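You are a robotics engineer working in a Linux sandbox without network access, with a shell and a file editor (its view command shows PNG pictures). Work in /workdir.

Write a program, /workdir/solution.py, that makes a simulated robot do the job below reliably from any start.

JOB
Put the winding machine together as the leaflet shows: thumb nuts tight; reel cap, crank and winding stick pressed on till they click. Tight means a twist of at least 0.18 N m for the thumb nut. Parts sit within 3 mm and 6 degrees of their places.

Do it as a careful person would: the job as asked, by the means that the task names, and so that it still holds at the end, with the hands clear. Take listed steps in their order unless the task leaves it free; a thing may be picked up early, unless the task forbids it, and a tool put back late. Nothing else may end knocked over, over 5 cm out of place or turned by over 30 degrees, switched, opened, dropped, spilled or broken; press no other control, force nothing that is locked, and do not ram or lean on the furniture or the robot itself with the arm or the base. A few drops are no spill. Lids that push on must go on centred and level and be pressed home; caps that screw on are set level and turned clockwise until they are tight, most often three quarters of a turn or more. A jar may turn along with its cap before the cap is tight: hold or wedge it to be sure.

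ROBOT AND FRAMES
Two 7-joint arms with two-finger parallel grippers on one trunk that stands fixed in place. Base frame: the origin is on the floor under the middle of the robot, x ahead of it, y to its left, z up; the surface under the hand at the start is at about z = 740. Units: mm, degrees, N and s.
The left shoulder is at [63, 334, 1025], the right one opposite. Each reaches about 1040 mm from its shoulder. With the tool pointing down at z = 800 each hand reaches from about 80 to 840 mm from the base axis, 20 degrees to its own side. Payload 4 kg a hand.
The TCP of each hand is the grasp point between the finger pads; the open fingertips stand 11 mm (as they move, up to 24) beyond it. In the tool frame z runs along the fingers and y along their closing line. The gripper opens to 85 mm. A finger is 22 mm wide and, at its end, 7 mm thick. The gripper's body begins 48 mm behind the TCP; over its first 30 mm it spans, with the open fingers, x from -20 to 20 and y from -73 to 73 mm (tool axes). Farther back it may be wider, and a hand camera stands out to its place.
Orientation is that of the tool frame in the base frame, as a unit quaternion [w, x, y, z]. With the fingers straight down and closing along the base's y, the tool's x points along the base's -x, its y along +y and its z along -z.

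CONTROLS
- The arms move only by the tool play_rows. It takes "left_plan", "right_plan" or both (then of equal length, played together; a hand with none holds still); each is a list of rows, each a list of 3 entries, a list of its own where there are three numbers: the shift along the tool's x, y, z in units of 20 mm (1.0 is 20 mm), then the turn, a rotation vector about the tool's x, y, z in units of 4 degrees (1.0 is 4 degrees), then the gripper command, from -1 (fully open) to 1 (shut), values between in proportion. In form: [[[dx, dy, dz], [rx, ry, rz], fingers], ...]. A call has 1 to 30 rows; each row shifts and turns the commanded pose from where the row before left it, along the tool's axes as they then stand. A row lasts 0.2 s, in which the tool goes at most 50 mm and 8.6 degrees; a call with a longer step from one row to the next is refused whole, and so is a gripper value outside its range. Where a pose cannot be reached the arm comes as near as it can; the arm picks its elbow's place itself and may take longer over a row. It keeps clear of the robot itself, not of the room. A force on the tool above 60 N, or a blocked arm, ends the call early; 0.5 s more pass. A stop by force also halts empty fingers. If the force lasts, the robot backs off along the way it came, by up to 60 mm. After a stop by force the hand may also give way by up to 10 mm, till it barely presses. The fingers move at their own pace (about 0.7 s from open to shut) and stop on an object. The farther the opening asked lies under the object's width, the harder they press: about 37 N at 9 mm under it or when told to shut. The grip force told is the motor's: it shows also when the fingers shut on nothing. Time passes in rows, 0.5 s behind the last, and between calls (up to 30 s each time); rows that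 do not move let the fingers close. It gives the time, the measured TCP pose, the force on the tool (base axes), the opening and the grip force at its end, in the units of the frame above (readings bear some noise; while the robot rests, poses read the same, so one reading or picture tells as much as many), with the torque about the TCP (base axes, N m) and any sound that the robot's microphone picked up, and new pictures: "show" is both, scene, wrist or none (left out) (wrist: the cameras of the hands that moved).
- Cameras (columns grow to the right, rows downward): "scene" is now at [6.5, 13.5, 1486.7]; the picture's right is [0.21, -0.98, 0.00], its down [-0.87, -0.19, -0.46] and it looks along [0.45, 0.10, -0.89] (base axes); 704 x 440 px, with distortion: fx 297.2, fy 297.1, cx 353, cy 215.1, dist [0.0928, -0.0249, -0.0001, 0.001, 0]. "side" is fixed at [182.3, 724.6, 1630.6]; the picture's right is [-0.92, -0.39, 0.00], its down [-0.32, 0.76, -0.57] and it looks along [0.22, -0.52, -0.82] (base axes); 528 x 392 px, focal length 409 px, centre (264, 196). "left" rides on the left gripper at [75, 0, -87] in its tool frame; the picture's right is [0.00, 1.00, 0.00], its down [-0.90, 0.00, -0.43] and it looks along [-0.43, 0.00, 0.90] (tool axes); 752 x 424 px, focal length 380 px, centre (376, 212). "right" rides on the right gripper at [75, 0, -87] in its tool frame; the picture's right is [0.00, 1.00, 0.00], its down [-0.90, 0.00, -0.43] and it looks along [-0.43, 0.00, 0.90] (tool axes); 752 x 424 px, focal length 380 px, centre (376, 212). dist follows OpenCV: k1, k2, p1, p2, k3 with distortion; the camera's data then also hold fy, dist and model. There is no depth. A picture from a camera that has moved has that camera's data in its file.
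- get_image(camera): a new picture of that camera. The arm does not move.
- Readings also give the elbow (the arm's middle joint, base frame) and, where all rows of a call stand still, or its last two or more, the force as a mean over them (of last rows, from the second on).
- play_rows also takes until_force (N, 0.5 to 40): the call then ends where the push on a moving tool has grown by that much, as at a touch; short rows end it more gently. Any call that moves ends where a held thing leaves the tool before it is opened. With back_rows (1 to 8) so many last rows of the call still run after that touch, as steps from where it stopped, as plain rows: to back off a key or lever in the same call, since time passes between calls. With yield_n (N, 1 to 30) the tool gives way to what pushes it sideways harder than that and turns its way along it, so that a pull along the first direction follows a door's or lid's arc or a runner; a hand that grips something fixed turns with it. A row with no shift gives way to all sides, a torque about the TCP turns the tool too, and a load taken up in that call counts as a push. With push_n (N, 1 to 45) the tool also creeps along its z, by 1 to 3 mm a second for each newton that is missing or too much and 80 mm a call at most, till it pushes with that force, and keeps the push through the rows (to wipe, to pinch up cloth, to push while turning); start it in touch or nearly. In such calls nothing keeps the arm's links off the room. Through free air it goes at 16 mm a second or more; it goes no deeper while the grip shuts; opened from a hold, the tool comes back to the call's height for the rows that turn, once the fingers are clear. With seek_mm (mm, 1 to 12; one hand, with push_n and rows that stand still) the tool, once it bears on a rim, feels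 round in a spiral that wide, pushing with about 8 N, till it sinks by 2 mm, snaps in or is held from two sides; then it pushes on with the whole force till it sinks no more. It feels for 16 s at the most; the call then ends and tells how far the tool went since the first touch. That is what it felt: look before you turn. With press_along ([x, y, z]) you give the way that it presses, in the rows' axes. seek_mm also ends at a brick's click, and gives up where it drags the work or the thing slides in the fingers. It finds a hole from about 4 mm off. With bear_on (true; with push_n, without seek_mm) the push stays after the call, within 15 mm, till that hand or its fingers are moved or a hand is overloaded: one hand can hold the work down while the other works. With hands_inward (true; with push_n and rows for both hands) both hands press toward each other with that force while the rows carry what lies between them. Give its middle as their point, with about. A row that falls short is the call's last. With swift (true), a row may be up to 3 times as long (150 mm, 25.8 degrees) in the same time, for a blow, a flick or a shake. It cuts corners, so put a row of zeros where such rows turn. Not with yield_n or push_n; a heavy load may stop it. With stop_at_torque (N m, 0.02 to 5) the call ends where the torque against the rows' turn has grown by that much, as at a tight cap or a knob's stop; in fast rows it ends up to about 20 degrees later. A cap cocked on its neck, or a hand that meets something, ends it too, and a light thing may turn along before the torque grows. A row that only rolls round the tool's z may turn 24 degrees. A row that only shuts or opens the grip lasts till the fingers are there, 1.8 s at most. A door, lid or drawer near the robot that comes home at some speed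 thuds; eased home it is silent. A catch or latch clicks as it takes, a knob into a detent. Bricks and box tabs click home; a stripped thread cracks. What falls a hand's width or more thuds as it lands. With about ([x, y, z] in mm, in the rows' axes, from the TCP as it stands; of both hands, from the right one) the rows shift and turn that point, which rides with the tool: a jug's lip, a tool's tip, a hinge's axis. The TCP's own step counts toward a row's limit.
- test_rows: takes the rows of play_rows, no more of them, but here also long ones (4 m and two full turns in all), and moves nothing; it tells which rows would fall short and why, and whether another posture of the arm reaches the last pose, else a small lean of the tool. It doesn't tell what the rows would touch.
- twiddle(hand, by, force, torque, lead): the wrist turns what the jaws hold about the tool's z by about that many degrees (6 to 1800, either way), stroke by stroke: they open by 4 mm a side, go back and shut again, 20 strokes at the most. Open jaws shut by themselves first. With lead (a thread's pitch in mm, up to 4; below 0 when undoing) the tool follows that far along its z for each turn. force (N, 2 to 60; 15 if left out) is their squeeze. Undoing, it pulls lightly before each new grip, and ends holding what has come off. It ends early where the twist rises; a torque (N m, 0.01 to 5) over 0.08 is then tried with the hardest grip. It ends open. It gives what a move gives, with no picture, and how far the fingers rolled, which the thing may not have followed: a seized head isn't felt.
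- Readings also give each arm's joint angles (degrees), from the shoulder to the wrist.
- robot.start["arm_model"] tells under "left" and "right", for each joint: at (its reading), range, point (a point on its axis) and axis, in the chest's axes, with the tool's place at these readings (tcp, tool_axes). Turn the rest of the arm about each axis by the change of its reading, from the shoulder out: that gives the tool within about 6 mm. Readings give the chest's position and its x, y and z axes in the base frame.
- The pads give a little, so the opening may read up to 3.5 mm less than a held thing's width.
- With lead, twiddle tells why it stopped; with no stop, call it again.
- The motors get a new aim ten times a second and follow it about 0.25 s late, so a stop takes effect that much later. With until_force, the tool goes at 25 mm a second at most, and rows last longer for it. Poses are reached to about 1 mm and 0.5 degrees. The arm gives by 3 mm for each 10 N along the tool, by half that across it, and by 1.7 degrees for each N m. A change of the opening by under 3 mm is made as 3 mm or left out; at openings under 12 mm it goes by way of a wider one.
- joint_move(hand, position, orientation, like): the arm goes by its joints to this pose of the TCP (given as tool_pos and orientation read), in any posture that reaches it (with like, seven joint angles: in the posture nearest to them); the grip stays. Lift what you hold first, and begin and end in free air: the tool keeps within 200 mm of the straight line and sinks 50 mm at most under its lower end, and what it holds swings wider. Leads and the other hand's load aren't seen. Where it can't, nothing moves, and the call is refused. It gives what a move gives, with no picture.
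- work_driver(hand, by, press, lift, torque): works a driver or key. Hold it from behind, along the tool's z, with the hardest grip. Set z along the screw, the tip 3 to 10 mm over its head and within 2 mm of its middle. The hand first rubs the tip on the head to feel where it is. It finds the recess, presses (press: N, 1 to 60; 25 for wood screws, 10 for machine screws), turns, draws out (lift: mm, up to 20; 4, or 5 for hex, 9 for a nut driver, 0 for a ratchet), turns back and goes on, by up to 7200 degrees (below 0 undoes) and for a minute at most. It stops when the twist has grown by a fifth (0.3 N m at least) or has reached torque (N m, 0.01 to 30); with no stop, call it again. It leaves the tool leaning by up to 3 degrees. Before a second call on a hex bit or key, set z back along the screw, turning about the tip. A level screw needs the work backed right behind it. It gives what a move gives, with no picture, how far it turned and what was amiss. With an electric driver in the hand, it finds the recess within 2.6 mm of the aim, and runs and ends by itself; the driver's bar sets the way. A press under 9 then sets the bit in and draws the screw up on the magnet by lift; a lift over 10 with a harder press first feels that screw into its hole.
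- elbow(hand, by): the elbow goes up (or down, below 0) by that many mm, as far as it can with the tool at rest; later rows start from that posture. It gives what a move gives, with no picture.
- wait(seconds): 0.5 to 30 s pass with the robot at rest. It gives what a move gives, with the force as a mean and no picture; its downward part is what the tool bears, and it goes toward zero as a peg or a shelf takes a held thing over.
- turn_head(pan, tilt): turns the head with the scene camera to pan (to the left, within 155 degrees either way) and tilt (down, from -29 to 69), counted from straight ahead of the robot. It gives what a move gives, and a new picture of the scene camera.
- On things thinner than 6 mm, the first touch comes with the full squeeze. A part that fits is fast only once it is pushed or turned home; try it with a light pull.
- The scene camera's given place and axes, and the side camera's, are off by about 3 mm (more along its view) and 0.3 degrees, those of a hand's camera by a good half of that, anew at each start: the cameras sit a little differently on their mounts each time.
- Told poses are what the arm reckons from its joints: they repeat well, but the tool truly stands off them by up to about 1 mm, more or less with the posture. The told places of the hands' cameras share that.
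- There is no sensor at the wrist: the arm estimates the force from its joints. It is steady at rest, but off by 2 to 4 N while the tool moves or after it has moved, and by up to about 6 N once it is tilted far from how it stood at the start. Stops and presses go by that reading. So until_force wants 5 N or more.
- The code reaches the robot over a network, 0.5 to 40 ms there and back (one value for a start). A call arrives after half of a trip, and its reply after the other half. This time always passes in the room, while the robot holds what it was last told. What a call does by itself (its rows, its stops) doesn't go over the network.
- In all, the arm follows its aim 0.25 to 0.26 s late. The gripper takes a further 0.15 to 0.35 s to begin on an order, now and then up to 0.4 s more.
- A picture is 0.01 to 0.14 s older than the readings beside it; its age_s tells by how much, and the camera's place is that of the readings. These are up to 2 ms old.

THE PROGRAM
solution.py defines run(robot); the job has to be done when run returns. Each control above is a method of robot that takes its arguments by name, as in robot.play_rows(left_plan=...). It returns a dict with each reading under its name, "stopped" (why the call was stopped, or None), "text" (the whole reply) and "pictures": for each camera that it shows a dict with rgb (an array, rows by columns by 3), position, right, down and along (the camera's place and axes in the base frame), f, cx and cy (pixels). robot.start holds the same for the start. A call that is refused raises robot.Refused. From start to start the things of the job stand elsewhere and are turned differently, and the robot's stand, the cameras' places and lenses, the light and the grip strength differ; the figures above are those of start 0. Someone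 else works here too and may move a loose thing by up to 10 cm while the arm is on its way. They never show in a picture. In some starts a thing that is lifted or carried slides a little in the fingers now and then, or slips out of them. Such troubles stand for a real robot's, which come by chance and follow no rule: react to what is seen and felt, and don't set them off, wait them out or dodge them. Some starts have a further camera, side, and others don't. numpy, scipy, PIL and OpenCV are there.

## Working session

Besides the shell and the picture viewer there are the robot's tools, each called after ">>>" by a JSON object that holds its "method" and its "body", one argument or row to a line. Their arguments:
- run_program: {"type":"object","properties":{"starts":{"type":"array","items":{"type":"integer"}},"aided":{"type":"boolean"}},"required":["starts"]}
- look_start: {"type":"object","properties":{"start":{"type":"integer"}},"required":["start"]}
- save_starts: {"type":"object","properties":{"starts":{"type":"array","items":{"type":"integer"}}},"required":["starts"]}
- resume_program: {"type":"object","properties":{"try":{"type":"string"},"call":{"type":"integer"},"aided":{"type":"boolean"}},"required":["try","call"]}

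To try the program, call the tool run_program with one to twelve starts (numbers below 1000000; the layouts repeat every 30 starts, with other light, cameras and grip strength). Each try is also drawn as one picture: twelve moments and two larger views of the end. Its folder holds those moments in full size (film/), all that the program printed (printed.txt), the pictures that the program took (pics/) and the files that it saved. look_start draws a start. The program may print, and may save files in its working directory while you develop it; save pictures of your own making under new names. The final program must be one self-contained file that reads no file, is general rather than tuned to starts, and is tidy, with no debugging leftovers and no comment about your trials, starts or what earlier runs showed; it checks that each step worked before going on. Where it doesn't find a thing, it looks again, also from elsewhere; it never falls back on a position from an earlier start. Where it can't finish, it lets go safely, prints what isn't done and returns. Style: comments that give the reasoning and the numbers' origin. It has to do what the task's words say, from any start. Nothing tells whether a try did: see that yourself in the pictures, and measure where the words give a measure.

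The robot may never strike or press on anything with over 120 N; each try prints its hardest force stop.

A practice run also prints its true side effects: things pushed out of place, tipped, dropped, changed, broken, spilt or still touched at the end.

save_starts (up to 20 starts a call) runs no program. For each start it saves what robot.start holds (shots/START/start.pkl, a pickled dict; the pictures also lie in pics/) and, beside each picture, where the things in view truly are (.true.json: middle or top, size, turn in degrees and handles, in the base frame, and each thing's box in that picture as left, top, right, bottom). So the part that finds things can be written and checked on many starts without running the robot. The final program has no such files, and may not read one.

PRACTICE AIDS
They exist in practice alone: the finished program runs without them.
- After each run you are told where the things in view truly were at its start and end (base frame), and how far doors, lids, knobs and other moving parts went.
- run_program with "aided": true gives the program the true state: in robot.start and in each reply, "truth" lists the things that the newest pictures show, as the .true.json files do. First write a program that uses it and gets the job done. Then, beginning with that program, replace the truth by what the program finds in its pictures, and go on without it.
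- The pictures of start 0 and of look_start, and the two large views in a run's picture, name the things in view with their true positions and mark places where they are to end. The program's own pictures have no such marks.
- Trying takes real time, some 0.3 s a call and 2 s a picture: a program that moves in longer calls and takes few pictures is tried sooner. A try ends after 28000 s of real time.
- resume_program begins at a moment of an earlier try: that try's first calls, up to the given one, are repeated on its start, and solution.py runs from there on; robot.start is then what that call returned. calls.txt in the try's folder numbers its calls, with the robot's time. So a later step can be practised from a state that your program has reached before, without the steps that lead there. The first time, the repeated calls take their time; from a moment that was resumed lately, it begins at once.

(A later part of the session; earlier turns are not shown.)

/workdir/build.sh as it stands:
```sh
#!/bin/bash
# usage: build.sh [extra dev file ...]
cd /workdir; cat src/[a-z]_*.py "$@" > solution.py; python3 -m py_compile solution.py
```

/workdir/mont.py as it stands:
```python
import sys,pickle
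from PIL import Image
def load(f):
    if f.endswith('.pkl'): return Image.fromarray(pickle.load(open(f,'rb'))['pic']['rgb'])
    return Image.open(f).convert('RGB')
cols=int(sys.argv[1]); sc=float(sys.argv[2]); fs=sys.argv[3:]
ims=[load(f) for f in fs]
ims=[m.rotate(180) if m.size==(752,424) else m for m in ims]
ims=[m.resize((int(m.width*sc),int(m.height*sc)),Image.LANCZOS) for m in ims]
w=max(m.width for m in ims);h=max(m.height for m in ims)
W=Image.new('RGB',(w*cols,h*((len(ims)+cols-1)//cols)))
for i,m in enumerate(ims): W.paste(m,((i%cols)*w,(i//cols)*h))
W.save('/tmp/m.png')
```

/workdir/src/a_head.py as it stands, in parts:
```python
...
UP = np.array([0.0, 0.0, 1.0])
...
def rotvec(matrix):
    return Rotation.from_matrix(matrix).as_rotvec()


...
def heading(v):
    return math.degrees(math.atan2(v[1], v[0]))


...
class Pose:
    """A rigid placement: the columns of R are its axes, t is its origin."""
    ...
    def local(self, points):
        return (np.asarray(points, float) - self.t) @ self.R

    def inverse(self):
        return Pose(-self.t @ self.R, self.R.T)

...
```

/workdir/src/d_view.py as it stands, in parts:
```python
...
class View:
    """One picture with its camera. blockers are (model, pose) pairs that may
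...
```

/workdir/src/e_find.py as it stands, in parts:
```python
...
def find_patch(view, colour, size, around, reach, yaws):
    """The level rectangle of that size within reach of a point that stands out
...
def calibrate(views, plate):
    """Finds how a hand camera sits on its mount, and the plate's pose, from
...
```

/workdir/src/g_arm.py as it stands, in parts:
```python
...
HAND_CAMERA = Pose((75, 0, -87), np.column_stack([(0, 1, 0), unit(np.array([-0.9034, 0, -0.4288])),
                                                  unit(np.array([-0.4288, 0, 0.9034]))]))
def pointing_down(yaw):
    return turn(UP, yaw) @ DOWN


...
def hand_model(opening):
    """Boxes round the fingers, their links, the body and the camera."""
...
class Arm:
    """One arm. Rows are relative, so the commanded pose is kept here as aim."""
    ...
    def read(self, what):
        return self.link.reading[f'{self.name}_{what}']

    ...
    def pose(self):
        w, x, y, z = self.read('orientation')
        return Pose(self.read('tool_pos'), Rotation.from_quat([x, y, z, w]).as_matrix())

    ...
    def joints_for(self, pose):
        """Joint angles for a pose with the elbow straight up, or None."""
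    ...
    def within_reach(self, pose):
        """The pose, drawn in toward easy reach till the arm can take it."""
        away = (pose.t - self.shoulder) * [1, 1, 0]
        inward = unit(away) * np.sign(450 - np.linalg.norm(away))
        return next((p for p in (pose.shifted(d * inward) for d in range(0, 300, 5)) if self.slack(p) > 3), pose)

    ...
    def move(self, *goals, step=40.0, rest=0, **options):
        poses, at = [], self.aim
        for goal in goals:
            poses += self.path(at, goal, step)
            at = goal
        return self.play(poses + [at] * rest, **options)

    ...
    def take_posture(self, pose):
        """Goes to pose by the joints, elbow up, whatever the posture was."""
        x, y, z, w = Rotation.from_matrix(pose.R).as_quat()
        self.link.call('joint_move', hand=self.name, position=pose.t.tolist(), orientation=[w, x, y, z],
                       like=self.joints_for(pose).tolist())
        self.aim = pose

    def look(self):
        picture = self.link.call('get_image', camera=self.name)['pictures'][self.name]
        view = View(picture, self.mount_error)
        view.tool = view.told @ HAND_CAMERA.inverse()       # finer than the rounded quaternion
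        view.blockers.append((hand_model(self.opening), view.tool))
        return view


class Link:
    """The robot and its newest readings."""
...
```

```bash
cd /workdir; cat src/d_view.py src/e_find.py
```

```text
# ---------------------------------------------------------------- pictures

class View:
    """One picture with its camera. blockers are (model, pose) pairs that may
    hide things in it."""

    def __init__(self, picture, mount_error=Pose(), blockers=()):
        axes = np.column_stack([picture['right'], picture['down'], picture['along']])
        self.told = Pose(picture['position'], Rotation.from_matrix(axes).as_matrix())
        self.camera = self.told @ mount_error
        self.focal = np.array([picture['f'], picture.get('fy', picture['f'])])
        self.centre = np.array([picture['cx'], picture['cy']]) - 0.5
        self.dist = picture.get('dist')
        self.rgb = np.asarray(picture['rgb'], np.float32)
        self.blockers = list(blockers)
        self.size = np.array(self.rgb.shape[1::-1])
        # Brightness and two colour differences: shadows hardly show in the latter.
        mix = np.array([[0.33, 0.34, 0.33], [0.8, -0.8, 0], [0.4, 0.4, -0.8]], np.float32)
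        self.tones = cv2.GaussianBlur(self.rgb @ mix.T, (0, 0), 0.7)

    def pixels(self, local):
        """Pixels of points given in the camera's frame."""
        xy = local[..., :2] / np.maximum(local[..., 2:], 1)
        if self.dist is not None:
            k1, k2, p1, p2, k3 = self.dist
            x, y = xy[..., 0], xy[..., 1]
            r2 = np.minimum(x * x + y * y, 2.5)
            gain = 1 + r2 * (k1 + r2 * (k2 + r2 * k3))
            xy = np.stack([x * gain + 2 * p1 * x * y + p2 * (r2 + 2 * x * x),
                           y * gain + p1 * (r2 + 2 * y * y) + 2 * p2 * x * y], -1)
        return xy * self.focal + self.centre

    def project(self, points):
        return self.pixels(self.camera.local(points))

    def sees(self, points, border=4):
        uv = self.project(points)
        seen = ((uv > border) & (uv < self.size - 1 - border)).all(-1)
        for model, pose in self.blockers:
            if seen.any():
                seen[seen] = ~model.hides(pose.local(points[seen]), pose.local(self.camera.t), 0.3)
        return seen

    def normals(self, points, tangents):
        """Unit normals, in the picture, of edges given in space."""
        along = unit(self.project(points + 0.1 * tangents) - self.project(points) + 1e-12)
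        return np.column_stack([-along[:, 1], along[:, 0]])

    def edges(self, model, pose):
        points, tangents, weights = model.edges(pose.local(self.camera.t))
        points, tangents = pose(points), tangents @ pose.R.T
        seen = self.sees(points)
        return points[seen], tangents[seen], weights[seen]

    def find_edges(self, points, tangents, reach):
        """Looks across each expected edge, about reach pixels either way. Gives
        the normals, the offsets of the likeliest edges and their clearness (0..1)."""
        uv, normal = self.project(points), self.normals(points, tangents)
        along = np.column_stack([normal[:, 1], -normal[:, 0]])
        offsets = np.arange(-math.ceil(reach) - 2, math.ceil(reach) + 2.1, 0.5)
        across = uv[:, None] + offsets[None, :, None] * normal[:, None]
        profile = np.mean([sample(self.tones, across + s * along[:, None]) for s in (-1.2, 0, 1.2)], 0)
        # Slope per pixel, relative to the brightness there.
        slope = np.linalg.norm(profile[:, 2:] - profile[:, :-2], axis=-1)
        slope /= profile[..., 0].mean(1, keepdims=True) + 15
        before, middle, after = slope[:, :-2], slope[:, 1:-1], slope[:, 2:]
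        clear = np.where((middle >= before) & (middle > after), middle ** 2 / (middle ** 2 + 0.04 ** 2), 0)
        places = offsets[2:-2] + 0.25 * (after - before) / np.maximum(2 * middle - before - after, 1e-6)
        nearness = np.exp(-0.5 * (offsets[2:-2] / (0.6 * reach)) ** 2)
        rows, best = np.arange(len(points)), np.argmax(clear * np.sqrt(middle) * nearness, 1)
        return normal, np.clip(places[rows, best], -reach - 2, reach + 2), clear[rows, best]

    def jacobian(self, points, normal, pivot):
        """Pixels moved along the normal per mm and per radian about pivot."""
        uv = self.project(points)
        gradient = np.column_stack([((self.project(points + 0.01 * e) - uv) * normal).sum(1) / 0.01
                                    for e in np.eye(3)])
        return np.hstack([gradient, np.cross(points - pivot, gradient)])


def sample(image, uv):
    uv = np.asarray(uv, np.float32)
    return cv2.remap(image, uv[..., 0], uv[..., 1], cv2.INTER_LINEAR, borderMode=cv2.BORDER_REPLICATE)


def freedom(x=0.0, y=0.0, z=0.0, about_x=0.0, about_y=0.0, about_z=0.0, axes=np.eye(3)):
    """How far (mm, degrees) a pose is expected to be off along and about the axes."""
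    spread = np.array([x, y, z, *np.radians([about_x, about_y, about_z])])
    return np.kron(np.eye(2), axes) * spread


def robust_solve(A, b, weights, scale, so_far):
    """Least squares that shrugs off outliers; the unknowns are in units of
    their expected spread, which pulls so_far + step toward zero."""
    step = np.zeros(A.shape[1])
    for width in (3 * scale, 2 * scale, scale, scale):
        w = weights / (1 + ((b - A @ step) / width) ** 2) ** 2
        step = np.linalg.solve((A.T * w) @ A + np.eye(len(step)), (A.T * w) @ b - so_far)
    return step


def fit(model, pose, views, free, reaches=(4, 3, 2, 1.5, 1.5)):
    """Moves the pose within free till the model's edges lie on the pictures'."""
    start, pivot, total = pose, pose(model.middle), np.zeros(free.shape[1])
    for reach in reaches:
        rows = []
        for view in views:
            points, tangents, weights = view.edges(model, pose)
            if len(points):
                normal, offset, clear = view.find_edges(points, tangents, reach)
                rows.append((view.jacobian(points, normal, pose(model.middle)) @ free, offset, weights * clear))
        if not rows:
            break
        A, b, w = (np.concatenate(column) for column in zip(*rows))
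        total += robust_solve(A, b, w, 0.7 * reach, total)
        pose = start.twisted(free @ total, pivot)
    return pose


def edge_support(model, pose, views):
    """The share of the model's visible edges that the pictures show within
    about a pixel, and how many edge points were in view."""
    found = expected = 0.0
    for view in views:
        points, tangents, weights = view.edges(model, pose)
        if len(points):
            _, offset, clear = view.find_edges(points, tangents, 1.5)
            found += (weights * clear * np.exp(-0.5 * (offset / 1.0) ** 2)).sum()
            expected += weights.sum()
    return found / max(expected, 1), expected


# ---------------------------------------------------------------- finding things

def greenness(rgb):
    r, g, b = np.moveaxis(rgb + 5, -1, 0)
    return np.minimum((g - r) / (g + r) + (g - b) / (g + b), 0.25)


def greyness(rgb):
    """High on the trays' felt, low on wood."""
    r, _, b = np.moveaxis(rgb + 5, -1, 0)
    return np.minimum((b - r) / (b + r), 0.1)


def find_patch(view, colour, size, around, reach, yaws):
    """The level rectangle of that size within reach of a point that stands out
    most from its border in the colour measure. Gives its pose and contrast."""
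    cell, border = 3.0, 4                               # mm, cells
    inner = np.round(np.array(size) / cell / 2).astype(int) * 2 + 1
    outer = inner + 2 * border
    ticks = np.arange(-reach - max(size) / 2 - 20, reach + max(size) / 2 + 21, cell)
    grid = np.stack([*np.meshgrid(ticks, ticks), np.zeros((len(ticks),) * 2)], -1)
    measure, best = colour(cv2.GaussianBlur(view.rgb, (0, 0), 0.8)), (None, -np.inf)
    for yaw in yaws:
        frame = level(*around, yaw)
        top_view = sample(measure, view.project(frame(grid)))
        inside, whole = (cv2.boxFilter(top_view, -1, tuple(map(int, k)), normalize=False) for k in (inner, outer))
        contrast = inside / inner.prod() - (whole - inside) / (outer.prod() - inner.prod())
        contrast[np.abs(grid).max(-1) > reach] = -np.inf
        at = np.unravel_index(contrast.argmax(), contrast.shape)
        if contrast[at] > best[1]:
            best = (Pose(frame(grid[at]), frame.R), contrast[at])
    return best


def calibrate(views, plate):
    """Finds how a hand camera sits on its mount, and the plate's pose, from
    pictures of the plate taken with the hand turned different ways."""
    on_table = freedom(10, 10, 0, 0, 0, 2)
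    on_mount = freedom(1.5, 1.5, 3, 0.2, 0.2, 0.2)      # as stated for these cameras
    of_arm = freedom(0.25, 0.25, 0.25, 0.04, 0.04, 0.04)    # the arm's own error from pose to pose
    seen = [fit(PLATE, plate, [view], freedom(5, 5, 3, 0, 0, 1), (14, 10, 7, 5, 3, 2)) for view in views]
    unknowns, placed = np.zeros(12 + 6 * len(views)), plate
    for reach in (3, 2, 1.5, 1.5):
        rows = []
        for k, (view, near) in enumerate(zip(views, seen)):
            points, tangents, weights = view.edges(PLATE, near)
            normal, offset, clear = view.find_edges(points, tangents, reach)
            offset += ((view.project(points) - view.project(placed(near.local(points)))) * normal).sum(1)
            A = np.zeros((len(points), len(unknowns)))
            A[:, :6] = view.jacobian(points, normal, placed.t) @ on_table
            A[:, 6:12] = -view.jacobian(points, normal, view.camera.t) @ np.kron(np.eye(2), view.camera.R) @ on_mount
            A[:, 12 + 6 * k:18 + 6 * k] = -view.jacobian(points, normal, view.tool.t) @ of_arm
            rows.append((A, offset, weights * clear))
        A, b, w = (np.concatenate(column) for column in zip(*rows))
        unknowns += robust_solve(A, b, w, 4 if reach == 3 else 0.7 * reach, unknowns)
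        placed = plate.twisted(on_table @ unknowns[:6], plate.t)
        mount_error = Pose().twisted(on_mount @ unknowns[6:12], np.zeros(3))
        for k, view in enumerate(views):
            view.camera = (view.told @ mount_error).twisted(of_arm @ unknowns[12 + 6 * k:18 + 6 * k], view.tool.t)
        seen = [placed] * len(views)
    return mount_error, placed, edge_support(PLATE, placed, views)[0]
```

```bash
cd /workdir; cat src/g_arm.py; cat x1.py
```

```text
# ---------------------------------------------------------------- the arms

DOWN = np.diag([-1.0, 1.0, -1.0])       # fingers down, camera on the robot's side
# The hand camera in the tool's frame, from the robot's description.
HAND_CAMERA = Pose((75, 0, -87), np.column_stack([(0, 1, 0), unit(np.array([-0.9034, 0, -0.4288])),
                                                  unit(np.array([-0.4288, 0, 0.9034]))]))


def pointing_down(yaw):
    return turn(UP, yaw) @ DOWN


def tip_reach(opening):
    """How far the fingertips stand beyond the TCP. The fingers swing on 57 mm
    links; this gives the stated 11 mm when open and 24 mm when shut."""
    return math.sqrt(57.15 ** 2 - (opening / 2 - 4.9) ** 2) - 32.7


def grip_command(opening):
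    return float(np.clip(1 - opening / 42.5, -1, 1))


def hand_model(opening):
    """Boxes round the fingers, their links, the body and the camera."""
    tip, inner = tip_reach(opening), opening / 2
    boxes = [Box((-20, -38 - inner * 0.83, -80), (20, 38 + inner * 0.83, -48)),
             Box((-46, -46, -320), (80, 46, -105)), Box((-38, -42, -105), (38, 42, -70))]
    for side in (-1, 1):
        for half, y0, y1, z0, z1 in ((11, inner, inner + 7.5, tip - 40, tip),
                                     (8, inner + 7, inner + 14, tip - 40, tip - 14),
                                     (14, inner + 2, inner + 28, tip - 62, tip - 36),
                                     (20, 0.4 * inner, inner + 24, -60, tip - 44)):
            ys = sorted((side * y0, side * y1))
            boxes.append(Box((-half, ys[0], z0), (half, ys[1], z1)))
    return Model(boxes, spacing=2.0)


class Trouble(Exception):
    """A step went wrong in a way that looking again may mend."""


class Arm:
    """One arm. Rows are relative, so the commanded pose is kept here as aim."""

    def __init__(self, link, name):
        self.link, self.name = link, name
        self.side = 1 if name == 'left' else -1
        model = link.robot.start['arm_model'][name]
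        points = np.array(model['point'])
        self.shoulder = np.array([*points[0, :2], points[1, 2]]) + link.reading['chest position']
        self.upper = np.linalg.norm(points[3] - points[1])
        self.fore = np.linalg.norm(points[5] - points[3])
        self.hand = np.linalg.norm(model['tcp'] - points[5])
        self.aim = self.pose
        self.asked = self.opening
        self.mount_error = Pose()

    def read(self, what):
        return self.link.reading[f'{self.name}_{what}']

    @property
    def pose(self):
        w, x, y, z = self.read('orientation')
        return Pose(self.read('tool_pos'), Rotation.from_quat([x, y, z, w]).as_matrix())

    @property
    def opening(self):
        return self.read('grip_width')

    @property
    def force(self):
        return np.array(self.read('ft_force'))

    def joints_for(self, pose):
        """Joint angles for a pose with the elbow straight up, or None."""
        to_wrist = pose.t - self.hand * pose.R[:, 2] - self.shoulder
        span = np.linalg.norm(to_wrist)
        cosine = (span ** 2 - self.upper ** 2 - self.fore ** 2) / (2 * self.upper * self.fore)
        if abs(cosine) > 1:
            return None
        elbow, azimuth = math.acos(cosine), heading(to_wrist)
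        lift = math.acos(to_wrist[2] / span) - math.atan2(self.fore * math.sin(elbow),
                                                          self.upper + self.fore * cosine)
        forearm = turn(UP, azimuth) @ turn((0, 1, 0), math.degrees(lift + elbow))
        w = forearm.T @ pose.R
        roll, spin = math.atan2(w[1, 2], w[0, 2]), math.atan2(-w[2, 1], w[2, 0])
        return np.degrees([-self.side * math.radians(azimuth), lift, 0, elbow,
                           self.side * roll, math.acos(np.clip(w[2, 2], -1, 1)), self.side * spin])

    def slack(self, pose):
        """Degrees to spare at the joint nearest to its end or to a singular
        posture; below zero the pose is out of reach."""
        q = self.joints_for(pose)
        if q is None:
            return -90.0
        return min(q[3] - 5, 145 - q[3], 115 - q[5], q[5] - 12, 120 - abs(q[4]), 168 - abs(q[6]), 120 - abs(q[0]))

    def within_reach(self, pose):
        """The pose, drawn in toward easy reach till the arm can take it."""
        away = (pose.t - self.shoulder) * [1, 1, 0]
        inward = unit(away) * np.sign(450 - np.linalg.norm(away))
        return next((p for p in (pose.shifted(d * inward) for d in range(0, 300, 5)) if self.slack(p) > 3), pose)

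    def path(self, start, goal, step, degrees=8.0):
        """Poses on the straight way to goal. The wrist rolls the way round
        that its last joint allows."""
        cross = np.cross(start.R[:, 2], goal.R[:, 2])
        tilt = angle_between(start.R[:, 2], goal.R[:, 2])
        axis = cross if np.linalg.norm(cross) > 1e-9 else UP
        roll = heading((start.R.T @ turn(axis, -tilt) @ goal.R)[:, 0])
        q0, q1 = self.joints_for(start), self.joints_for(goal)
        if q0 is not None and q1 is not None:
            roll += 360 * round((self.side * (q1[6] - q0[6]) - roll) / 360)
        n = max(1, math.ceil(np.linalg.norm(goal.t - start.t) / step), math.ceil(math.hypot(tilt, roll) / degrees))
        return [Pose(start.t + s * (goal.t - start.t), turn(axis, s * tilt) @ start.R @ turn(UP, s * roll))
                for s in np.arange(1, n + 1) / n]

    def play(self, poses, **options):
        """Follows the poses, one a row. Returns why it stopped early, or None."""
        for first in range(0, len(poses), 30):
            rows, at = [], self.aim
            for pose in poses[first:first + 30]:
                step = at.inverse() @ pose
                rows.append([(step.t / 20).tolist(), (np.degrees(rotvec(step.R)) / 4).tolist(),
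                             grip_command(self.asked)])
                at = pose
            stopped = self.link.call('play_rows', **{f'{self.name}_plan': rows}, **options)['stopped']
            self.aim = self.pose if stopped or 'push_n' in options else at
            if stopped:
                return stopped
        return None

    def move(self, *goals, step=40.0, rest=0, **options):
        poses, at = [], self.aim
        for goal in goals:
            poses += self.path(at, goal, step)
            at = goal
        return self.play(poses + [at] * rest, **options)

    def set_opening(self, opening):
        self.asked = opening
        self.play([self.aim] * 3)

    def take_posture(self, pose):
        """Goes to pose by the joints, elbow up, whatever the posture was."""
        x, y, z, w = Rotation.from_matrix(pose.R).as_quat()
        self.link.call('joint_move', hand=self.name, position=pose.t.tolist(), orientation=[w, x, y, z],
                       like=self.joints_for(pose).tolist())
        self.aim = pose

    def look(self):
        picture = self.link.call('get_image', camera=self.name)['pictures'][self.name]
        view = View(picture, self.mount_error)
        view.tool = view.told @ HAND_CAMERA.inverse()       # finer than the rounded quaternion
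        view.blockers.append((hand_model(self.opening), view.tool))
        return view


class Link:
    """The robot and its newest readings."""

    def __init__(self, robot):
        self.robot, self.reading = robot, dict(robot.start)

    def call(self, control, **arguments):
        reply = getattr(self.robot, control)(**arguments)
        self.reading.update(reply)
        return reply

import pickle
def run(robot):
    L = Link(robot); A = {n: Arm(L, n) for n in ('left', 'right')}
    def rep(a, tag):
        print(tag, a.name, 't', L.reading['t'], 'err', (a.pose.t - a.aim.t).round(1), np.degrees(rotvec(a.pose.R @ a.aim.R.T)).round(1), 'J', a.read('joint angles'), 'canon', a.joints_for(a.aim).round(0), L.reading['stopped'])
    park = {n: Pose((400, 400 * a.side, 980), pointing_down(90 * a.side)) for n, a in A.items()}
    for n, a in A.items():
        a.take_posture(park[n]); rep(a, 'posture'); print(L.reading['text'][-300:])
    c = BASE
    k = 0
    for n, a in A.items():
        for (du, dv, z, yaw, lean) in [(0, -30, 900, 0, 0), (60, 0, 880, 90, 0), (-60, 0, 880, 90, 0), (0, 0, 890, 150, 0), (0, -40, 890, 200, 0), (0, 0, 880, 270, 0),
                                       (-60, 10, 835, 30, 0), (60, 40, 835, 20, 0), (0, 0, 835, 90, 0), (90, 0, 835, 130, 0), (-60, -30, 835, 180, 0), (60, -20, 835, 180, 0), (0, -30, 850, 30, 30), (0, 0, 850, 90, 35), (0, 0, 850, 270, 35)]:
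            R = pointing_down(yaw * a.side) @ turn((0, 1, 0), -lean)
            p = Pose((c[0] + dv, c[1] - du, z), R)
            if a.slack(p) < 0: print('skip', a.slack(p)); continue
            a.move(p, rest=3); rep(a, f'v{k}')
            pic = L.call('get_image', camera=n)['pictures'][n]
            pickle.dump({'pic': pic, 'hand': n}, open(f'b{k:02d}.pkl', 'wb')); k += 1
        a.move(park[n])
BASE = (523, 13)
```

View /workdir/start0/pics/000_scene.png

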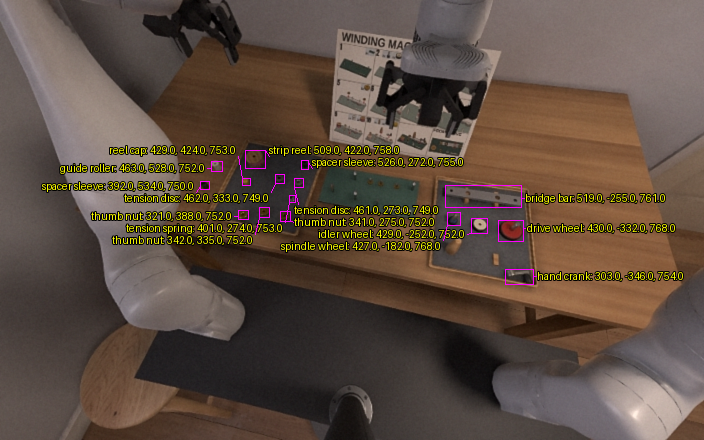

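```bash
cd /workdir; ls runs runs/*| head -150; python3 -c "
import json
d=json.load(open('shots/0/pics/'+[f for f in __import__('os').listdir('shots/0/pics') if 'scene.true' in f][0]))
print(json.dumps(d)[:2500])"
```

```text
runs:
003_start0
004_start0
005_start23
006_start28

runs/003_start0:
base0.pkl
base1.pkl
base2.pkl
base3.pkl
base4.pkl
base5.pkl
calls.txt
film
film.png
leaf0.pkl
leaf1.pkl
leaf2.pkl
leaf3.pkl
leaf4.pkl
leaf5.pkl
leaf6.pkl
leaf7.pkl
leaf8.pkl
pics
printed.txt
solution.py
tl0.pkl
tl1.pkl
tl2.pkl
tl3.pkl
tr0.pkl
tr1.pkl
tr2.pkl

runs/004_start0:
calls.txt
film
film.png
fing-0.5.pkl
fing-1.pkl
fing0.4.pkl
fing0.8.pkl
fing0.pkl
fing1.pkl
pics
printed.txt
side0.2.pkl
side0.8.pkl
solution.py

runs/005_start23:
bar_t.pkl
calls.txt
cap_s.pkl
cap_t.pkl
crank_s.pkl
crank_t.pkl
disc_s.pkl
disc_t.pkl
drive_s.pkl
drive_t.pkl
film
film.png
idler_s.pkl
idler_t.pkl
nut_s.pkl
nut_t.pkl
pics
printed.txt
reel_s.pkl
reel_t.pkl
roller_s.pkl
roller_t.pkl
sleeve_s.pkl
sleeve_t.pkl
solution.py
spindle_t.pkl
spring_s.pkl
spring_t.pkl
stick_s.pkl
stick_t.pkl

runs/006_start28:
b00.pkl
b01.pkl
b02.pkl
b03.pkl
b04.pkl
b05.pkl
b06.pkl
b07.pkl
b08.pkl
b09.pkl
b10.pkl
b11.pkl
b12.pkl
b13.pkl
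b14.pkl
b15.pkl
b16.pkl
b17.pkl
b18.pkl
b19.pkl
b20.pkl
b21.pkl
b22.pkl
b23.pkl
b24.pkl
b25.pkl
b26.pkl
b27.pkl
b28.pkl
b29.pkl
calls.txt
film
film.png
pics
printed.txt
solution.py
{"time_s": 0.0, "things": [{"name": "drive wheel", "centre": [430.0, -332.0, 768.0], "size": [56.0, 56.0, 47.0], "yaw": -89.0, "tilt": 0, "foot_top_z": [745.0, 792.0], "box": [498, 220, 523, 241]}, {"name": "idler wheel", "centre": [429.0, -252.0, 752.0], "size": [38.0, 38.0, 14.0], "yaw": -89.0, "tilt": 0, "foot_top_z": [745.0, 759.0], "box": [471, 218, 487, 233]}, {"name": "spindle wheel", "centre": [427.0, -182.0, 768.0], "size": [24.0, 24.0, 47.0], "yaw": -89.0, "tilt": 0, "foot_top_z": [745.0, 792.0], "box": [447, 212, 460, 225]}, {"name": "spacer sleeve", "centre": [392.0, 534.0, 750.0], "size": [18.0, 18.0, 20.0], "yaw": 127.0, "tilt": 0, "foot_top_z": [740.0, 760.0], "box": [200, 181, 209, 189]}, {"name": "spacer sleeve", "centre": [526.0, 272.0, 755.0], "size": [18.0, 18.0, 20.0], "yaw": -91.0, "tilt": 0, "foot_top_z": [745.0, 765.0], "box": [301, 160, 308, 169]}, {"name": "bridge bar", "centre": [519.0, -255.0, 761.0], "size": [200.0, 28.0, 8.0], "yaw": -89.0, "tilt": 0, "foot_top_z": [757.0, 765.0], "box": [445, 185, 521, 207]}, {"name": "tension disc", "centre": [462.0, 333.0, 749.0], "size": [26.0, 26.0, 8.0], "yaw": -91.0, "tilt": 0, "foot_top_z": [745.0, 753.0], "box": [275, 174, 284, 183]}, {"name": "tension disc", "centre": [461.0, 273.0, 749.0], "size": [26.0, 26.0, 8.0], "yaw": -91.0, "tilt": 0, "foot_top_z": [745.0, 753.0], "box": [294, 178, 303, 187]}, {"name": "tension spring", "centre": [401.0, 274.0, 753.0], "size": [13.0, 13.0, 16.0], "yaw": -91.0, "tilt": 0, "foot_top_z": [745.0, 761.0], "box": [289, 195, 295, 202]}, {"name": "strip reel", "centre": [509.0, 422.0, 758.0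], "size": [50.0, 50.0, 26.0], "yaw": -91.0, "tilt": 0, "foot_top_z": [745.0, 771.0], "box": [245, 150, 265, 168]}, {"name": "guide roller", "centre": [463.0, 528.0, 752.0], "size": [20.0, 20.0, 24.0], "yaw": 5.0, "tilt": 0, "foot_top_z": [740.0, 764.0], "box": [211, 161, 222, 171]}, {"name": "thumb nut", "centre": [321.0, 388.0, 752.0], "size": [26.0, 26.0, 14.0], "yaw": 74.0, "tilt": 0, "foot_top_z": [745.0, 759.0], "box": [238, 210, 248, 219]}, {"name": "thumb nut", "centre": [342.0, 335.0, 752.0], "size": [26.0, 26.0, 14.0], "yaw": -91.0, "tilt": 0, "foot_top_z": [745.0, 759.0], "box": [259, 207, 269, 217]}, {"name": "thumb nut", "centre": [341.0, 275.0, 752.0], "size": [26.0, 26.0, 14.0], "yaw": -91.0, "tilt": 0, "foot_top_z": [745.0, 759.0], "box": [280, 211, 290, 221]}, {"name": "reel cap", "centre": [429.0, 424.0, 753.0], "size": [18.0, 18.0, 16.0], "yaw": -
```

```bash
cd /workdir; cat t_patch.py; cat > t_dist.py <<'E'
from dev import *
import matplotlib
E
python3 t_dist.py; ls shots/0/pics; cat runs/006_start28/calls.txt | head -8; grep -n "truly\|truth" runs/006_start28/printed.txt | head
```

```text
from dev import *
for s in range(30):
    d=pickle.load(open(f'shots/{s}/start.pkl','rb')); v=View(d['pictures']['scene'])
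    t=time.time()
    p,c=find_patch(v,greenness,(280,130),(560,0,748),350,range(-120,-59,3))
    o=[f'{s} {p.t[:2].round()} {heading(p.R[:,0]):.0f} c={c:.2f}']
    for side in (1,-1):
        q,c=find_patch(v,greyness,(240,266),p((-310*side,-10,-3)),90,range(-114,-65,2))
        o.append(f'{p.local(q.t)[:2].round()} {heading(q.R[:,0]):.0f} c={c:.2f}')
    print(' | '.join(o),[round(x) for x in d['left_joint angles']],[round(x) for x in d['right_joint angles']])
000_left.json
000_left.png
000_left.true.json
000_right.json
000_right.png
000_right.true.json
000_scene.json
000_scene.png
000_scene.true.json
000_side.json
000_side.png
000_side.true.json
1 4.0 s joint_move
2 6.6 s joint_move
3 10.2 s play_rows
4 10.2 s get_image
5 13.7 s play_rows
6 13.8 s get_image
7 15.5 s play_rows
8 15.6 s get_imageTraceback (most recent call last):
  File "/workdir/t_dist.py", line 2, in <module>
    import matplotlib
ModuleNotFoundError: No module named 'matplotlib'
```

```bash
cd /workdir; cat > t_dist.py <<'E'
from dev import *
im=np.full((700,1500,3),255,'uint8')
def P(p): return (int(750+p[0]*1.1),int(350-p[1]*1.1))
TR={}
for s in range(30):
    d=pickle.load(open(f'shots/{s}/start.pkl','rb')); v=View(d['pictures']['scene'])
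    p,c=find_patch(v,greenness,(280,130),(560,0,748),350,range(-120,-59,3))
    trays=[find_patch(v,greyness,(240,266),p((-310*side,-10,-3)),90,range(-114,-65,2))[0] for side in (1,-1)]
    T={}
    for f in glob.glob(f'shots/{s}/pics/*.true.json'):
        for t in json.load(open(f))['things']: T[(t['name'],tuple(t['centre']))]=t
    TR[s]=list(T.values())
    out=[]
    for t in T.values():
        k=0 if p.local(t['centre'])[0]<0 else 1
        q=trays[k].local(t['centre'])
        inside=abs(q[0])<125 and abs(q[1])<135
        cv2.circle(im,P(q+[(-300,300)[k],0,0]),int(min(t['size'][:2])/2*1.1) if t['name']!='bridge bar' else 2,(0,0,255) if inside else (255,0,0),1)
        if not inside: out.append(f"{t['name']}{q[:2].round()}z{t['foot_top_z'][0]:.0f}")
    print(s,len(T),out)
for k in (-300,300): cv2.rectangle(im,P((k-120,-133)),P((k+120,133)),(0,0,0))
Image.fromarray(im).save('/tmp/m.png'); pickle.dump(TR,open('truth30.pkl','wb'))
E
python3 t_dist.py
```

```text
0 16 ['spacer sleeve[-179.  -50.]z740', 'guide roller[-176.   22.]z740']
1 16 ['spacer sleeve[-163.   28.]z740', 'strip reel[-167.  107.]z740']
2 16 ['spacer sleeve[-159.   85.]z740', 'tension disc[-168.   18.]z740']
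3 16 ['spacer sleeve[-185.  -45.]z740', 'guide roller[-167.  -74.]z736']
4 16 ['tension disc[-175.   -2.]z740', 'reel cap[-158.   50.]z740']
5 16 ['drive wheel[164.  -4.]z740', 'guide roller[-162.   20.]z740', 'reel cap[-164.   90.]z740']
6 16 ['thumb nut[-159.  -87.]z740', 'reel cap[-157.  -34.]z740', 'hand crank[152. -89.]z737']
7 16 ['tension disc[-171.   72.]z740', 'thumb nut[-168.  -50.]z740', 'reel cap[-168.   -4.]z740']
8 16 ['tension disc[-178.   89.]z740', 'strip reel[-181.   22.]z740', 'guide roller[-166.  -95.]z738']
9 16 ['spacer sleeve[-157.   75.]z740', 'guide roller[-149. -127.]z740', 'reel cap[-164.  -25.]z740']
10 16 ['idler wheel[162. -12.]z740', 'tension disc[-171.  129.]z740', 'strip reel[-155.  -17.]z740']
11 16 ['guide roller[-156.  118.]z740', 'reel cap[-158.  -24.]z740']
12 16 ['strip reel[-178.  133.]z740', 'guide roller[-168.   46.]z740', 'thumb nut[-165.  -67.]z740']
13 16 ['spacer sleeve[-171. -122.]z740', 'guide roller[-148.   10.]z740', 'reel cap[-143.   66.]z740']
14 16 ['spacer sleeve[-156.  134.]z740', 'strip reel[-158.  -19.]z740', 'thumb nut[-162.   79.]z740']
15 16 ['spacer sleeve[-137.  117.]z740', 'thumb nut[-177.   37.]z740', 'reel cap[-155.  -40.]z740']
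16 16 ['strip reel[-163.   75.]z740', 'thumb nut[-176.  -50.]z740', 'reel cap[-170.   21.]z740']
17 16 ['drive wheel[169. -25.]z740', 'strip reel[-188.  -66.]z740']
18 16 ['strip reel[-165.  102.]z740', 'guide roller[-152. -113.]z740', 'reel cap[-168.   19.]z740', 'hand crank[164. -33.]z737']
19 16 ['idler wheel[150. -46.]z740', 'tension disc[-174.   -9.]z740', 'reel cap[-175.   76.]z740']
20 16 ['spacer sleeve[-165.   30.]z740', 'guide roller[-174.  123.]z740', 'reel cap[-151.  -72.]z740']
21 16 ['strip reel[-171.  -22.]z740', 'thumb nut[-163.  125.]z740']
22 16 ['tension disc[-184.  -46.]z740', 'strip reel[-182.   38.]z740', 'reel cap[-161.  146.]z740']
23 16 ['tension disc[-170.   86.]z740', 'thumb nut[-172.   15.]z740', 'thumb nut[-167.  -84.]z740']
24 16 ['guide roller[-184.   85.]z740', 'reel cap[-126.  -87.]z745']
25 16 ['strip reel[-174.  111.]z740', 'thumb nut[-166. -118.]z740', 'thumb nut[-173.   -5.]z740']
26 16 ['spacer sleeve[-162.  114.]z740', 'thumb nut[-172.   12.]z740']
27 16 ['guide roller[-176.  130.]z740', 'thumb nut[-153.   47.]z740', 'reel cap[-171. -110.]z740']
28 16 ['tension disc[-173.   20.]z740', 'guide roller[-162.  -59.]z740', 'reel cap[-141.   87.]z740']
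29 16 ['tension disc[-173.   87.]z740', 'strip reel[-176.  -14.]z740', 'reel cap[-141.  -81.]z740']
```

View /tmp/m.png

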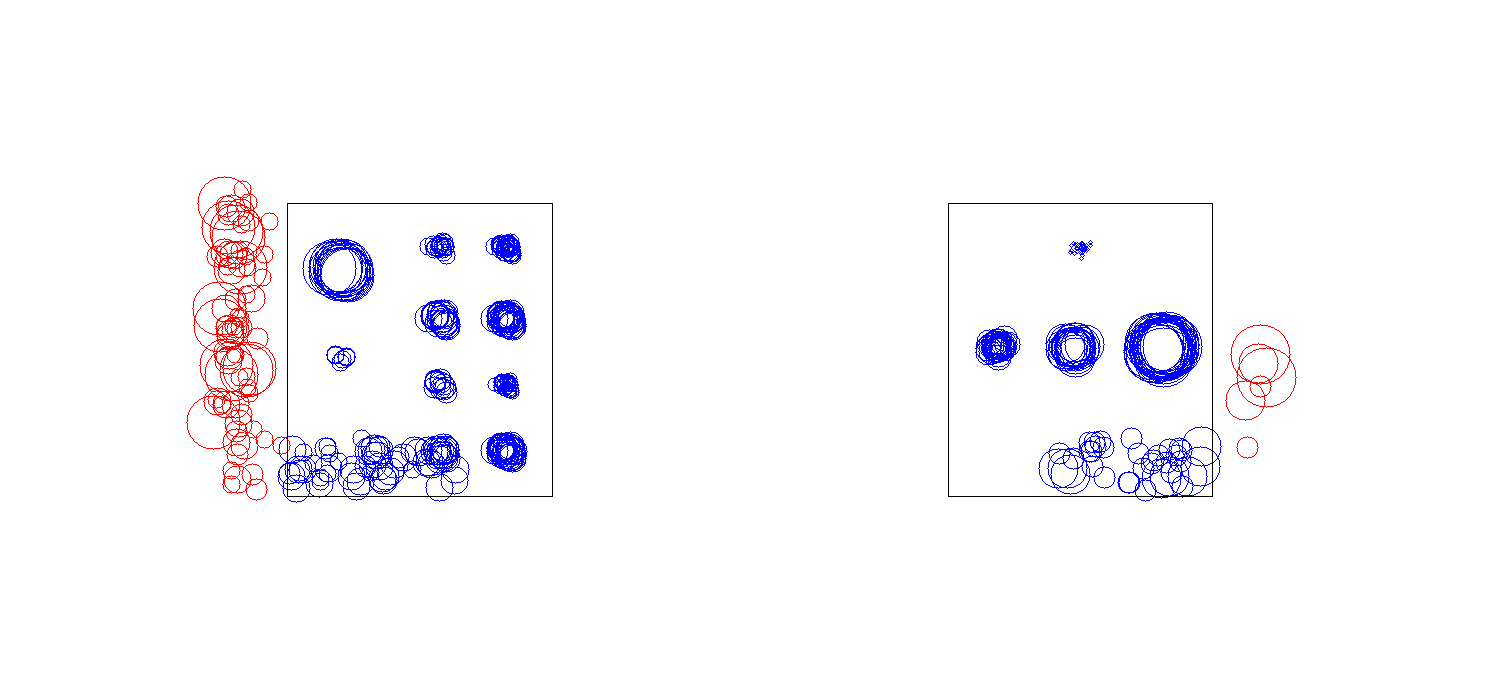

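```bash
cd /workdir; ls runs/006_start28/pics | head -8; cat runs/006_start28/pics/$(ls runs/006_start28/pics | grep json | sed -n 7p); echo; python3 -c "
import pickle
p=pickle.load(open('runs/006_start28/b00.pkl','rb'))['pic']; print({k:v for k,v in p.items() if k!='rgb'})"; df -h . | tail -1; du -sh runs/*
```

```text
000_left.json
000_left.png
000_right.json
000_right.png
000_scene.json
000_scene.png
000_side.json
000_side.png
{"position": [522.9, -1.6, 966.0], "right": [-1.0, 0.001, -0.0007], "down": [0.0007, 0.9036, 0.4285], "along": [0.001, 0.4285, -0.9036], "f": 380.0, "cx": 376.0, "cy": 212.0, "age_s": 0.106}
{'position': array([417.9,  13.4, 986.5]), 'right': array([ 6.0e-04,  1.0e+00, -3.6e-03]), 'down': array([0.903 , 0.001 , 0.4296]), 'along': array([ 0.4296, -0.0035, -0.903 ]), 'f': 380.0, 'cx': 376.0, 'cy': 212.0, 'age_s': 0.107}
/dev/vda        252G  1.7G   80G   3% /
34M	runs/003_start0
16M	runs/004_start0
36M	runs/005_start23
48M	runs/006_start28
```

```bash
cd /workdir
cat >> dev.py <<'E'
def PIC(f):
    """picture dict from a run's png"""
    d=json.load(open(f[:-4]+'.json')); d={k:(np.array(v) if isinstance(v,list) else v) for k,v in d.items()}
    d['rgb']=np.array(Image.open(f).convert('RGB')); return d
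def WV(f,mount=Pose(),opening=85):
    v=View(PIC(f),mount); v.tool=v.told@HAND_CAMERA.inverse(); v.blockers.append((hand_model(opening),v.tool)); return v
E
cat > x2.py <<'E'

import pickle
def run(robot):
    L = Link(robot); A = {n: Arm(L, n) for n in ('left', 'right')}
    scene = View(robot.start['pictures']['scene'])
    plate, c = find_patch(scene, greenness, (280, 130), (560, 0, 748), 350, range(-120, -59, 3))
    out = {'plate0': (plate.t, plate.R)}
    for n, a in A.items():
        try:
            a.take_posture(Pose((380, 380 * a.side, 1080), pointing_down(90 * a.side)))
        except robot.Refused as e:
            print('REFUSED', n, e)
        d = np.array(a.read('joint angles')) - a.joints_for(a.aim)
        if np.abs(d).max() > 8 or L.reading['stopped']: print(n, 'posture off', d.round(), L.reading['stopped'])
    for n, a in A.items():
        park = Pose((380, 400 * a.side, 980), pointing_down(90 * a.side))
        a.move(park)
        views = []
        for yaw in (20, 110, 200):
            R = pointing_down(yaw * a.side)
            a.move(a.within_reach(Pose(plate.t * [1, 1, 0] + 865 * UP + 10 * R[:, 0], R)), rest=3)
            views.append(a.look())
        a.mount_error, a.plate, sup = calibrate(views, plate)
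        tray, c = find_patch(scene, greyness, (240, 266), plate((-310 * a.side, -10, -3)), 90, range(-114, -65, 2))
        print(n, a.mount_error.t.round(1), np.degrees(rotvec(a.mount_error.R)).round(2), a.plate.t.round(1), round(heading(a.plate.R[:, 0]), 2), round(sup, 2))
        out[n] = dict(mount=(a.mount_error.t, a.mount_error.R), plate=(a.plate.t, a.plate.R), tray=(tray.t, tray.R))
        yaw0 = heading(tray.R[:, 0]) + 90
        for x, y, yaw in [(-100, 0, 90), (0, 0, 90), (100, 0, 90), (200, 0, 90), (130, -70, 0), (-30, -70, 0)]:
            p = a.within_reach(Pose(tray((-a.side * x, y, 150)), pointing_down(yaw * a.side + yaw0)))
            a.move(p, rest=3); a.look()
            e = np.linalg.norm(a.pose.t - p.t)
            if e > 2: print('short', e)
        a.move(park)
    pickle.dump(out, open('cal.pkl', 'wb'))
E
./build.sh x2.py
```

```text
(no output)
```

>>> {"method": "run_program", "body": {
  "starts": [5,1,8],
  "aided": true
}}

```text
start 5: the program ran to its end; ended at 97 s after 46 calls; force stops 0; side effects: none; picture: runs/007_start5/film.png
truly, at the start (base frame, mm): drive wheel middle [585.0, -399.0, 763.0], turned -171.0 degrees; idler wheel middle [592.0, -235.0, 752.0], turned -90.0 degrees; spindle wheel middle [592.0, -165.0, 768.0], turned -90.0 degrees; spacer sleeve middle [474.0, 445.0, 755.0], turned -108.0 degrees; spacer sleeve middle [682.0, 280.0, 755.0], turned -90.0 degrees; bridge bar middle [682.0, -240.0, 761.0], turned -90.0 degrees; tension disc middle [617.0, 340.0, 749.0], turned -90.0 degrees; tension disc middle [617.0, 280.0, 749.0], turned -90.0 degrees; tension spring middle [557.0, 280.0, 753.0], turned -90.0 degrees; strip reel middle [662.0, 430.0, 758.0], turned -90.0 degrees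; guide roller middle [606.0, 523.0, 752.0], turned 41.0 degrees; thumb nut middle [480.0, 398.0, 752.0], turned 57.0 degrees; thumb nut middle [497.0, 340.0, 752.0], turned -90.0 degrees; thumb nut middle [497.0, 280.0, 752.0], turned -90.0 degrees; reel cap middle [676.0, 525.0, 748.0], turned -11.0 degrees; hand crank middle [495.0, -288.0, 754.0], turned -179.0 degrees
truly, at the end (base frame, mm): drive wheel middle [585.0, -399.0, 763.0], turned -171.0 degrees; idler wheel middle [592.0, -235.0, 752.0], turned -90.0 degrees; spindle wheel middle [592.0, -165.0, 768.0], turned -90.0 degrees; spacer sleeve middle [474.0, 445.0, 755.0], turned -108.0 degrees; spacer sleeve middle [682.0, 280.0, 755.0], turned -90.0 degrees; bridge bar middle [682.0, -240.0, 761.0], turned -90.0 degrees; tension disc middle [617.0, 340.0, 749.0], turned -90.0 degrees; tension disc middle [617.0, 280.0, 749.0], turned -90.0 degrees; tension spring middle [557.0, 280.0, 753.0], turned -90.0 degrees; strip reel middle [662.0, 430.0, 758.0], turned -90.0 degrees; guide roller middle [606.0, 523.0, 752.0], turned 41.0 degrees; thumb nut middle [480.0, 398.0, 752.0], turned 57.0 degrees; thumb nut middle [497.0, 340.0, 752.0], turned -90.0 degrees; thumb nut middle [497.0, 280.0, 752.0], turned -90.0 degrees; reel cap middle [676.0, 525.0, 748.0], turned -11.0 degrees; hand crank middle [495.0, -288.0, 754.0], turned -179.0 degrees
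left posture off [11. -0. 11.  0. -0. -0.  1.] None
left [-1.7  3.6  3.6] [-0.   -0.06  0.02] [626.8  59.4 748. ] -90.0 0.82
right [ 0.4  0.4 -0.2] [-0.03 -0.1  -0.06] [627.1  61.3 748. ] -89.94 0.88

start 1: the program ran to its end; ended at 92 s after 46 calls; force stops 0; side effects: none; picture: runs/007_start1/film.png
truly, at the start (base frame, mm): drive wheel middle [643.0, -454.0, 768.0], turned -91.0 degrees; idler wheel middle [535.0, -359.0, 752.0], turned 75.0 degrees; spindle wheel middle [647.0, -304.0, 768.0], turned -91.0 degrees; spacer sleeve middle [669.0, 422.0, 750.0], turned 155.0 degrees; spacer sleeve middle [737.0, 179.0, 755.0], turned -89.0 degrees; bridge bar middle [735.0, -381.0, 761.0], turned -91.0 degrees; tension disc middle [671.0, 237.0, 749.0], turned -89.0 degrees; tension disc middle [672.0, 177.0, 749.0], turned -89.0 degrees; tension spring middle [612.0, 176.0, 753.0], turned -89.0 degrees; strip reel middle [748.0, 429.0, 753.0], turned -7.0 degrees; guide roller middle [611.0, 236.0, 757.0], turned -89.0 degrees; thumb nut middle [535.0, 281.0, 752.0], turned -160.0 degrees; thumb nut middle [551.0, 234.0, 752.0], turned -89.0 degrees; thumb nut middle [552.0, 174.0, 752.0], turned -89.0 degrees; reel cap middle [527.0, 345.0, 753.0], turned -97.0 degrees; hand crank middle [542.0, -470.0, 754.0], turned 121.0 degrees
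truly, at the end (base frame, mm): drive wheel middle [643.0, -454.0, 768.0], turned -91.0 degrees; idler wheel middle [535.0, -359.0, 752.0], turned 75.0 degrees; spindle wheel middle [647.0, -304.0, 768.0], turned -91.0 degrees; spacer sleeve middle [669.0, 422.0, 750.0], turned 155.0 degrees; spacer sleeve middle [737.0, 179.0, 755.0], turned -89.0 degrees; bridge bar middle [735.0, -381.0, 761.0], turned -91.0 degrees; tension disc middle [671.0, 237.0, 749.0], turned -89.0 degrees; tension disc middle [672.0, 177.0, 749.0], turned -89.0 degrees; tension spring middle [612.0, 176.0, 753.0], turned -89.0 degrees; strip reel middle [748.0, 429.0, 753.0], turned -7.0 degrees; guide roller middle [611.0, 236.0, 757.0], turned -89.0 degrees; thumb nut middle [535.0, 281.0, 752.0], turned -160.0 degrees; thumb nut middle [551.0, 234.0, 752.0], turned -89.0 degrees; thumb nut middle [552.0, 174.0, 752.0], turned -89.0 degrees; reel cap middle [527.0, 345.0, 753.0], turned -97.0 degrees; hand crank middle [542.0, -470.0, 754.0], turned 121.0 degrees
left [0.  0.2 2.1] [ 0.16 -0.04 -0.02] [677.  -40.2 748. ] -90.02 0.84
right [-1.8 -0.8  2.2] [0.12 0.01 0.05] [675.  -40.2 748. ] -89.79 0.84

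start 8: the program ran to its end; ended at 87 s after 44 calls; force stops 0; side effects: none; picture: runs/007_start8/film.png
truly, at the start (base frame, mm): drive wheel middle [478.0, -293.0, 768.0], turned -103.0 degrees; idler wheel middle [377.0, -301.0, 752.0], turned 175.0 degrees; spindle wheel middle [512.0, -147.0, 768.0], turned -103.0 degrees; spacer sleeve middle [583.0, 383.0, 755.0], turned -90.0 degrees; spacer sleeve middle [583.0, 323.0, 755.0], turned -90.0 degrees; bridge bar middle [582.0, -241.0, 761.0], turned -103.0 degrees; tension disc middle [579.0, 575.0, 744.0], turned 164.0 degrees; tension disc middle [518.0, 323.0, 749.0], turned -90.0 degrees; tension spring middle [458.0, 324.0, 753.0], turned -90.0 degrees; strip reel middle [512.0, 578.0, 753.0], turned 128.0 degrees; guide roller middle [395.0, 563.0, 750.0], turned 176.0 degrees; thumb nut middle [398.0, 444.0, 752.0], turned -90.0 degrees; thumb nut middle [398.0, 384.0, 752.0], turned -90.0 degrees; thumb nut middle [398.0, 324.0, 752.0], turned -90.0 degrees; reel cap middle [397.0, 503.0, 753.0], turned 93.0 degrees; hand crank middle [397.0, -203.0, 754.0], turned -31.0 degrees
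truly, at the end (base frame, mm): drive wheel middle [478.0, -293.0, 768.0], turned -103.0 degrees; idler wheel middle [377.0, -301.0, 752.0], turned 175.0 degrees; spindle wheel middle [512.0, -147.0, 768.0], turned -103.0 degrees; spacer sleeve middle [583.0, 383.0, 755.0], turned -90.0 degrees; spacer sleeve middle [583.0, 323.0, 755.0], turned -90.0 degrees; bridge bar middle [582.0, -241.0, 761.0], turned -103.0 degrees; tension disc middle [579.0, 575.0, 744.0], turned 164.0 degrees; tension disc middle [518.0, 323.0, 749.0], turned -90.0 degrees; tension spring middle [458.0, 324.0, 753.0], turned -90.0 degrees; strip reel middle [512.0, 578.0, 753.0], turned 128.0 degrees; guide roller middle [395.0, 563.0, 750.0], turned 176.0 degrees; thumb nut middle [398.0, 444.0, 752.0], turned -90.0 degrees; thumb nut middle [398.0, 384.0, 752.0], turned -90.0 degrees; thumb nut middle [398.0, 324.0, 752.0], turned -90.0 degrees; reel cap middle [397.0, 503.0, 753.0], turned 93.0 degrees; hand crank middle [397.0, -203.0, 754.0], turned -31.0 degrees
left [-1.7  0.4  7.6] [-0.18  0.12  0.12] [526.9 110.4 748. ] -89.83 0.82
right [ 0.3 -2.2 -0.8] [0.2  0.1  0.03] [527.1 110.8 748. ] -90.13 0.85
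```

```bash
cd /workdir; ls runs/007_start8/pics | grep png | tr '\n' ' '; python3 mont.py 2 1 runs/007_start8/pics/*_left.png; python3 - <<'E'
from PIL import Image
print(Image.open('/tmp/m.png').size)
E
```

```text
000_left.png 000_right.png 000_scene.png 000_side.png 007_left.png 009_left.png 012_left.png 015_left.png 017_left.png 019_left.png 022_left.png 026_left.png 028_left.png 035_right.png 037_right.png 040_right.png 042_right.png 045_right.png 047_right.png 049_right.png 052_right.png 054_right.png (1504, 2120)
```

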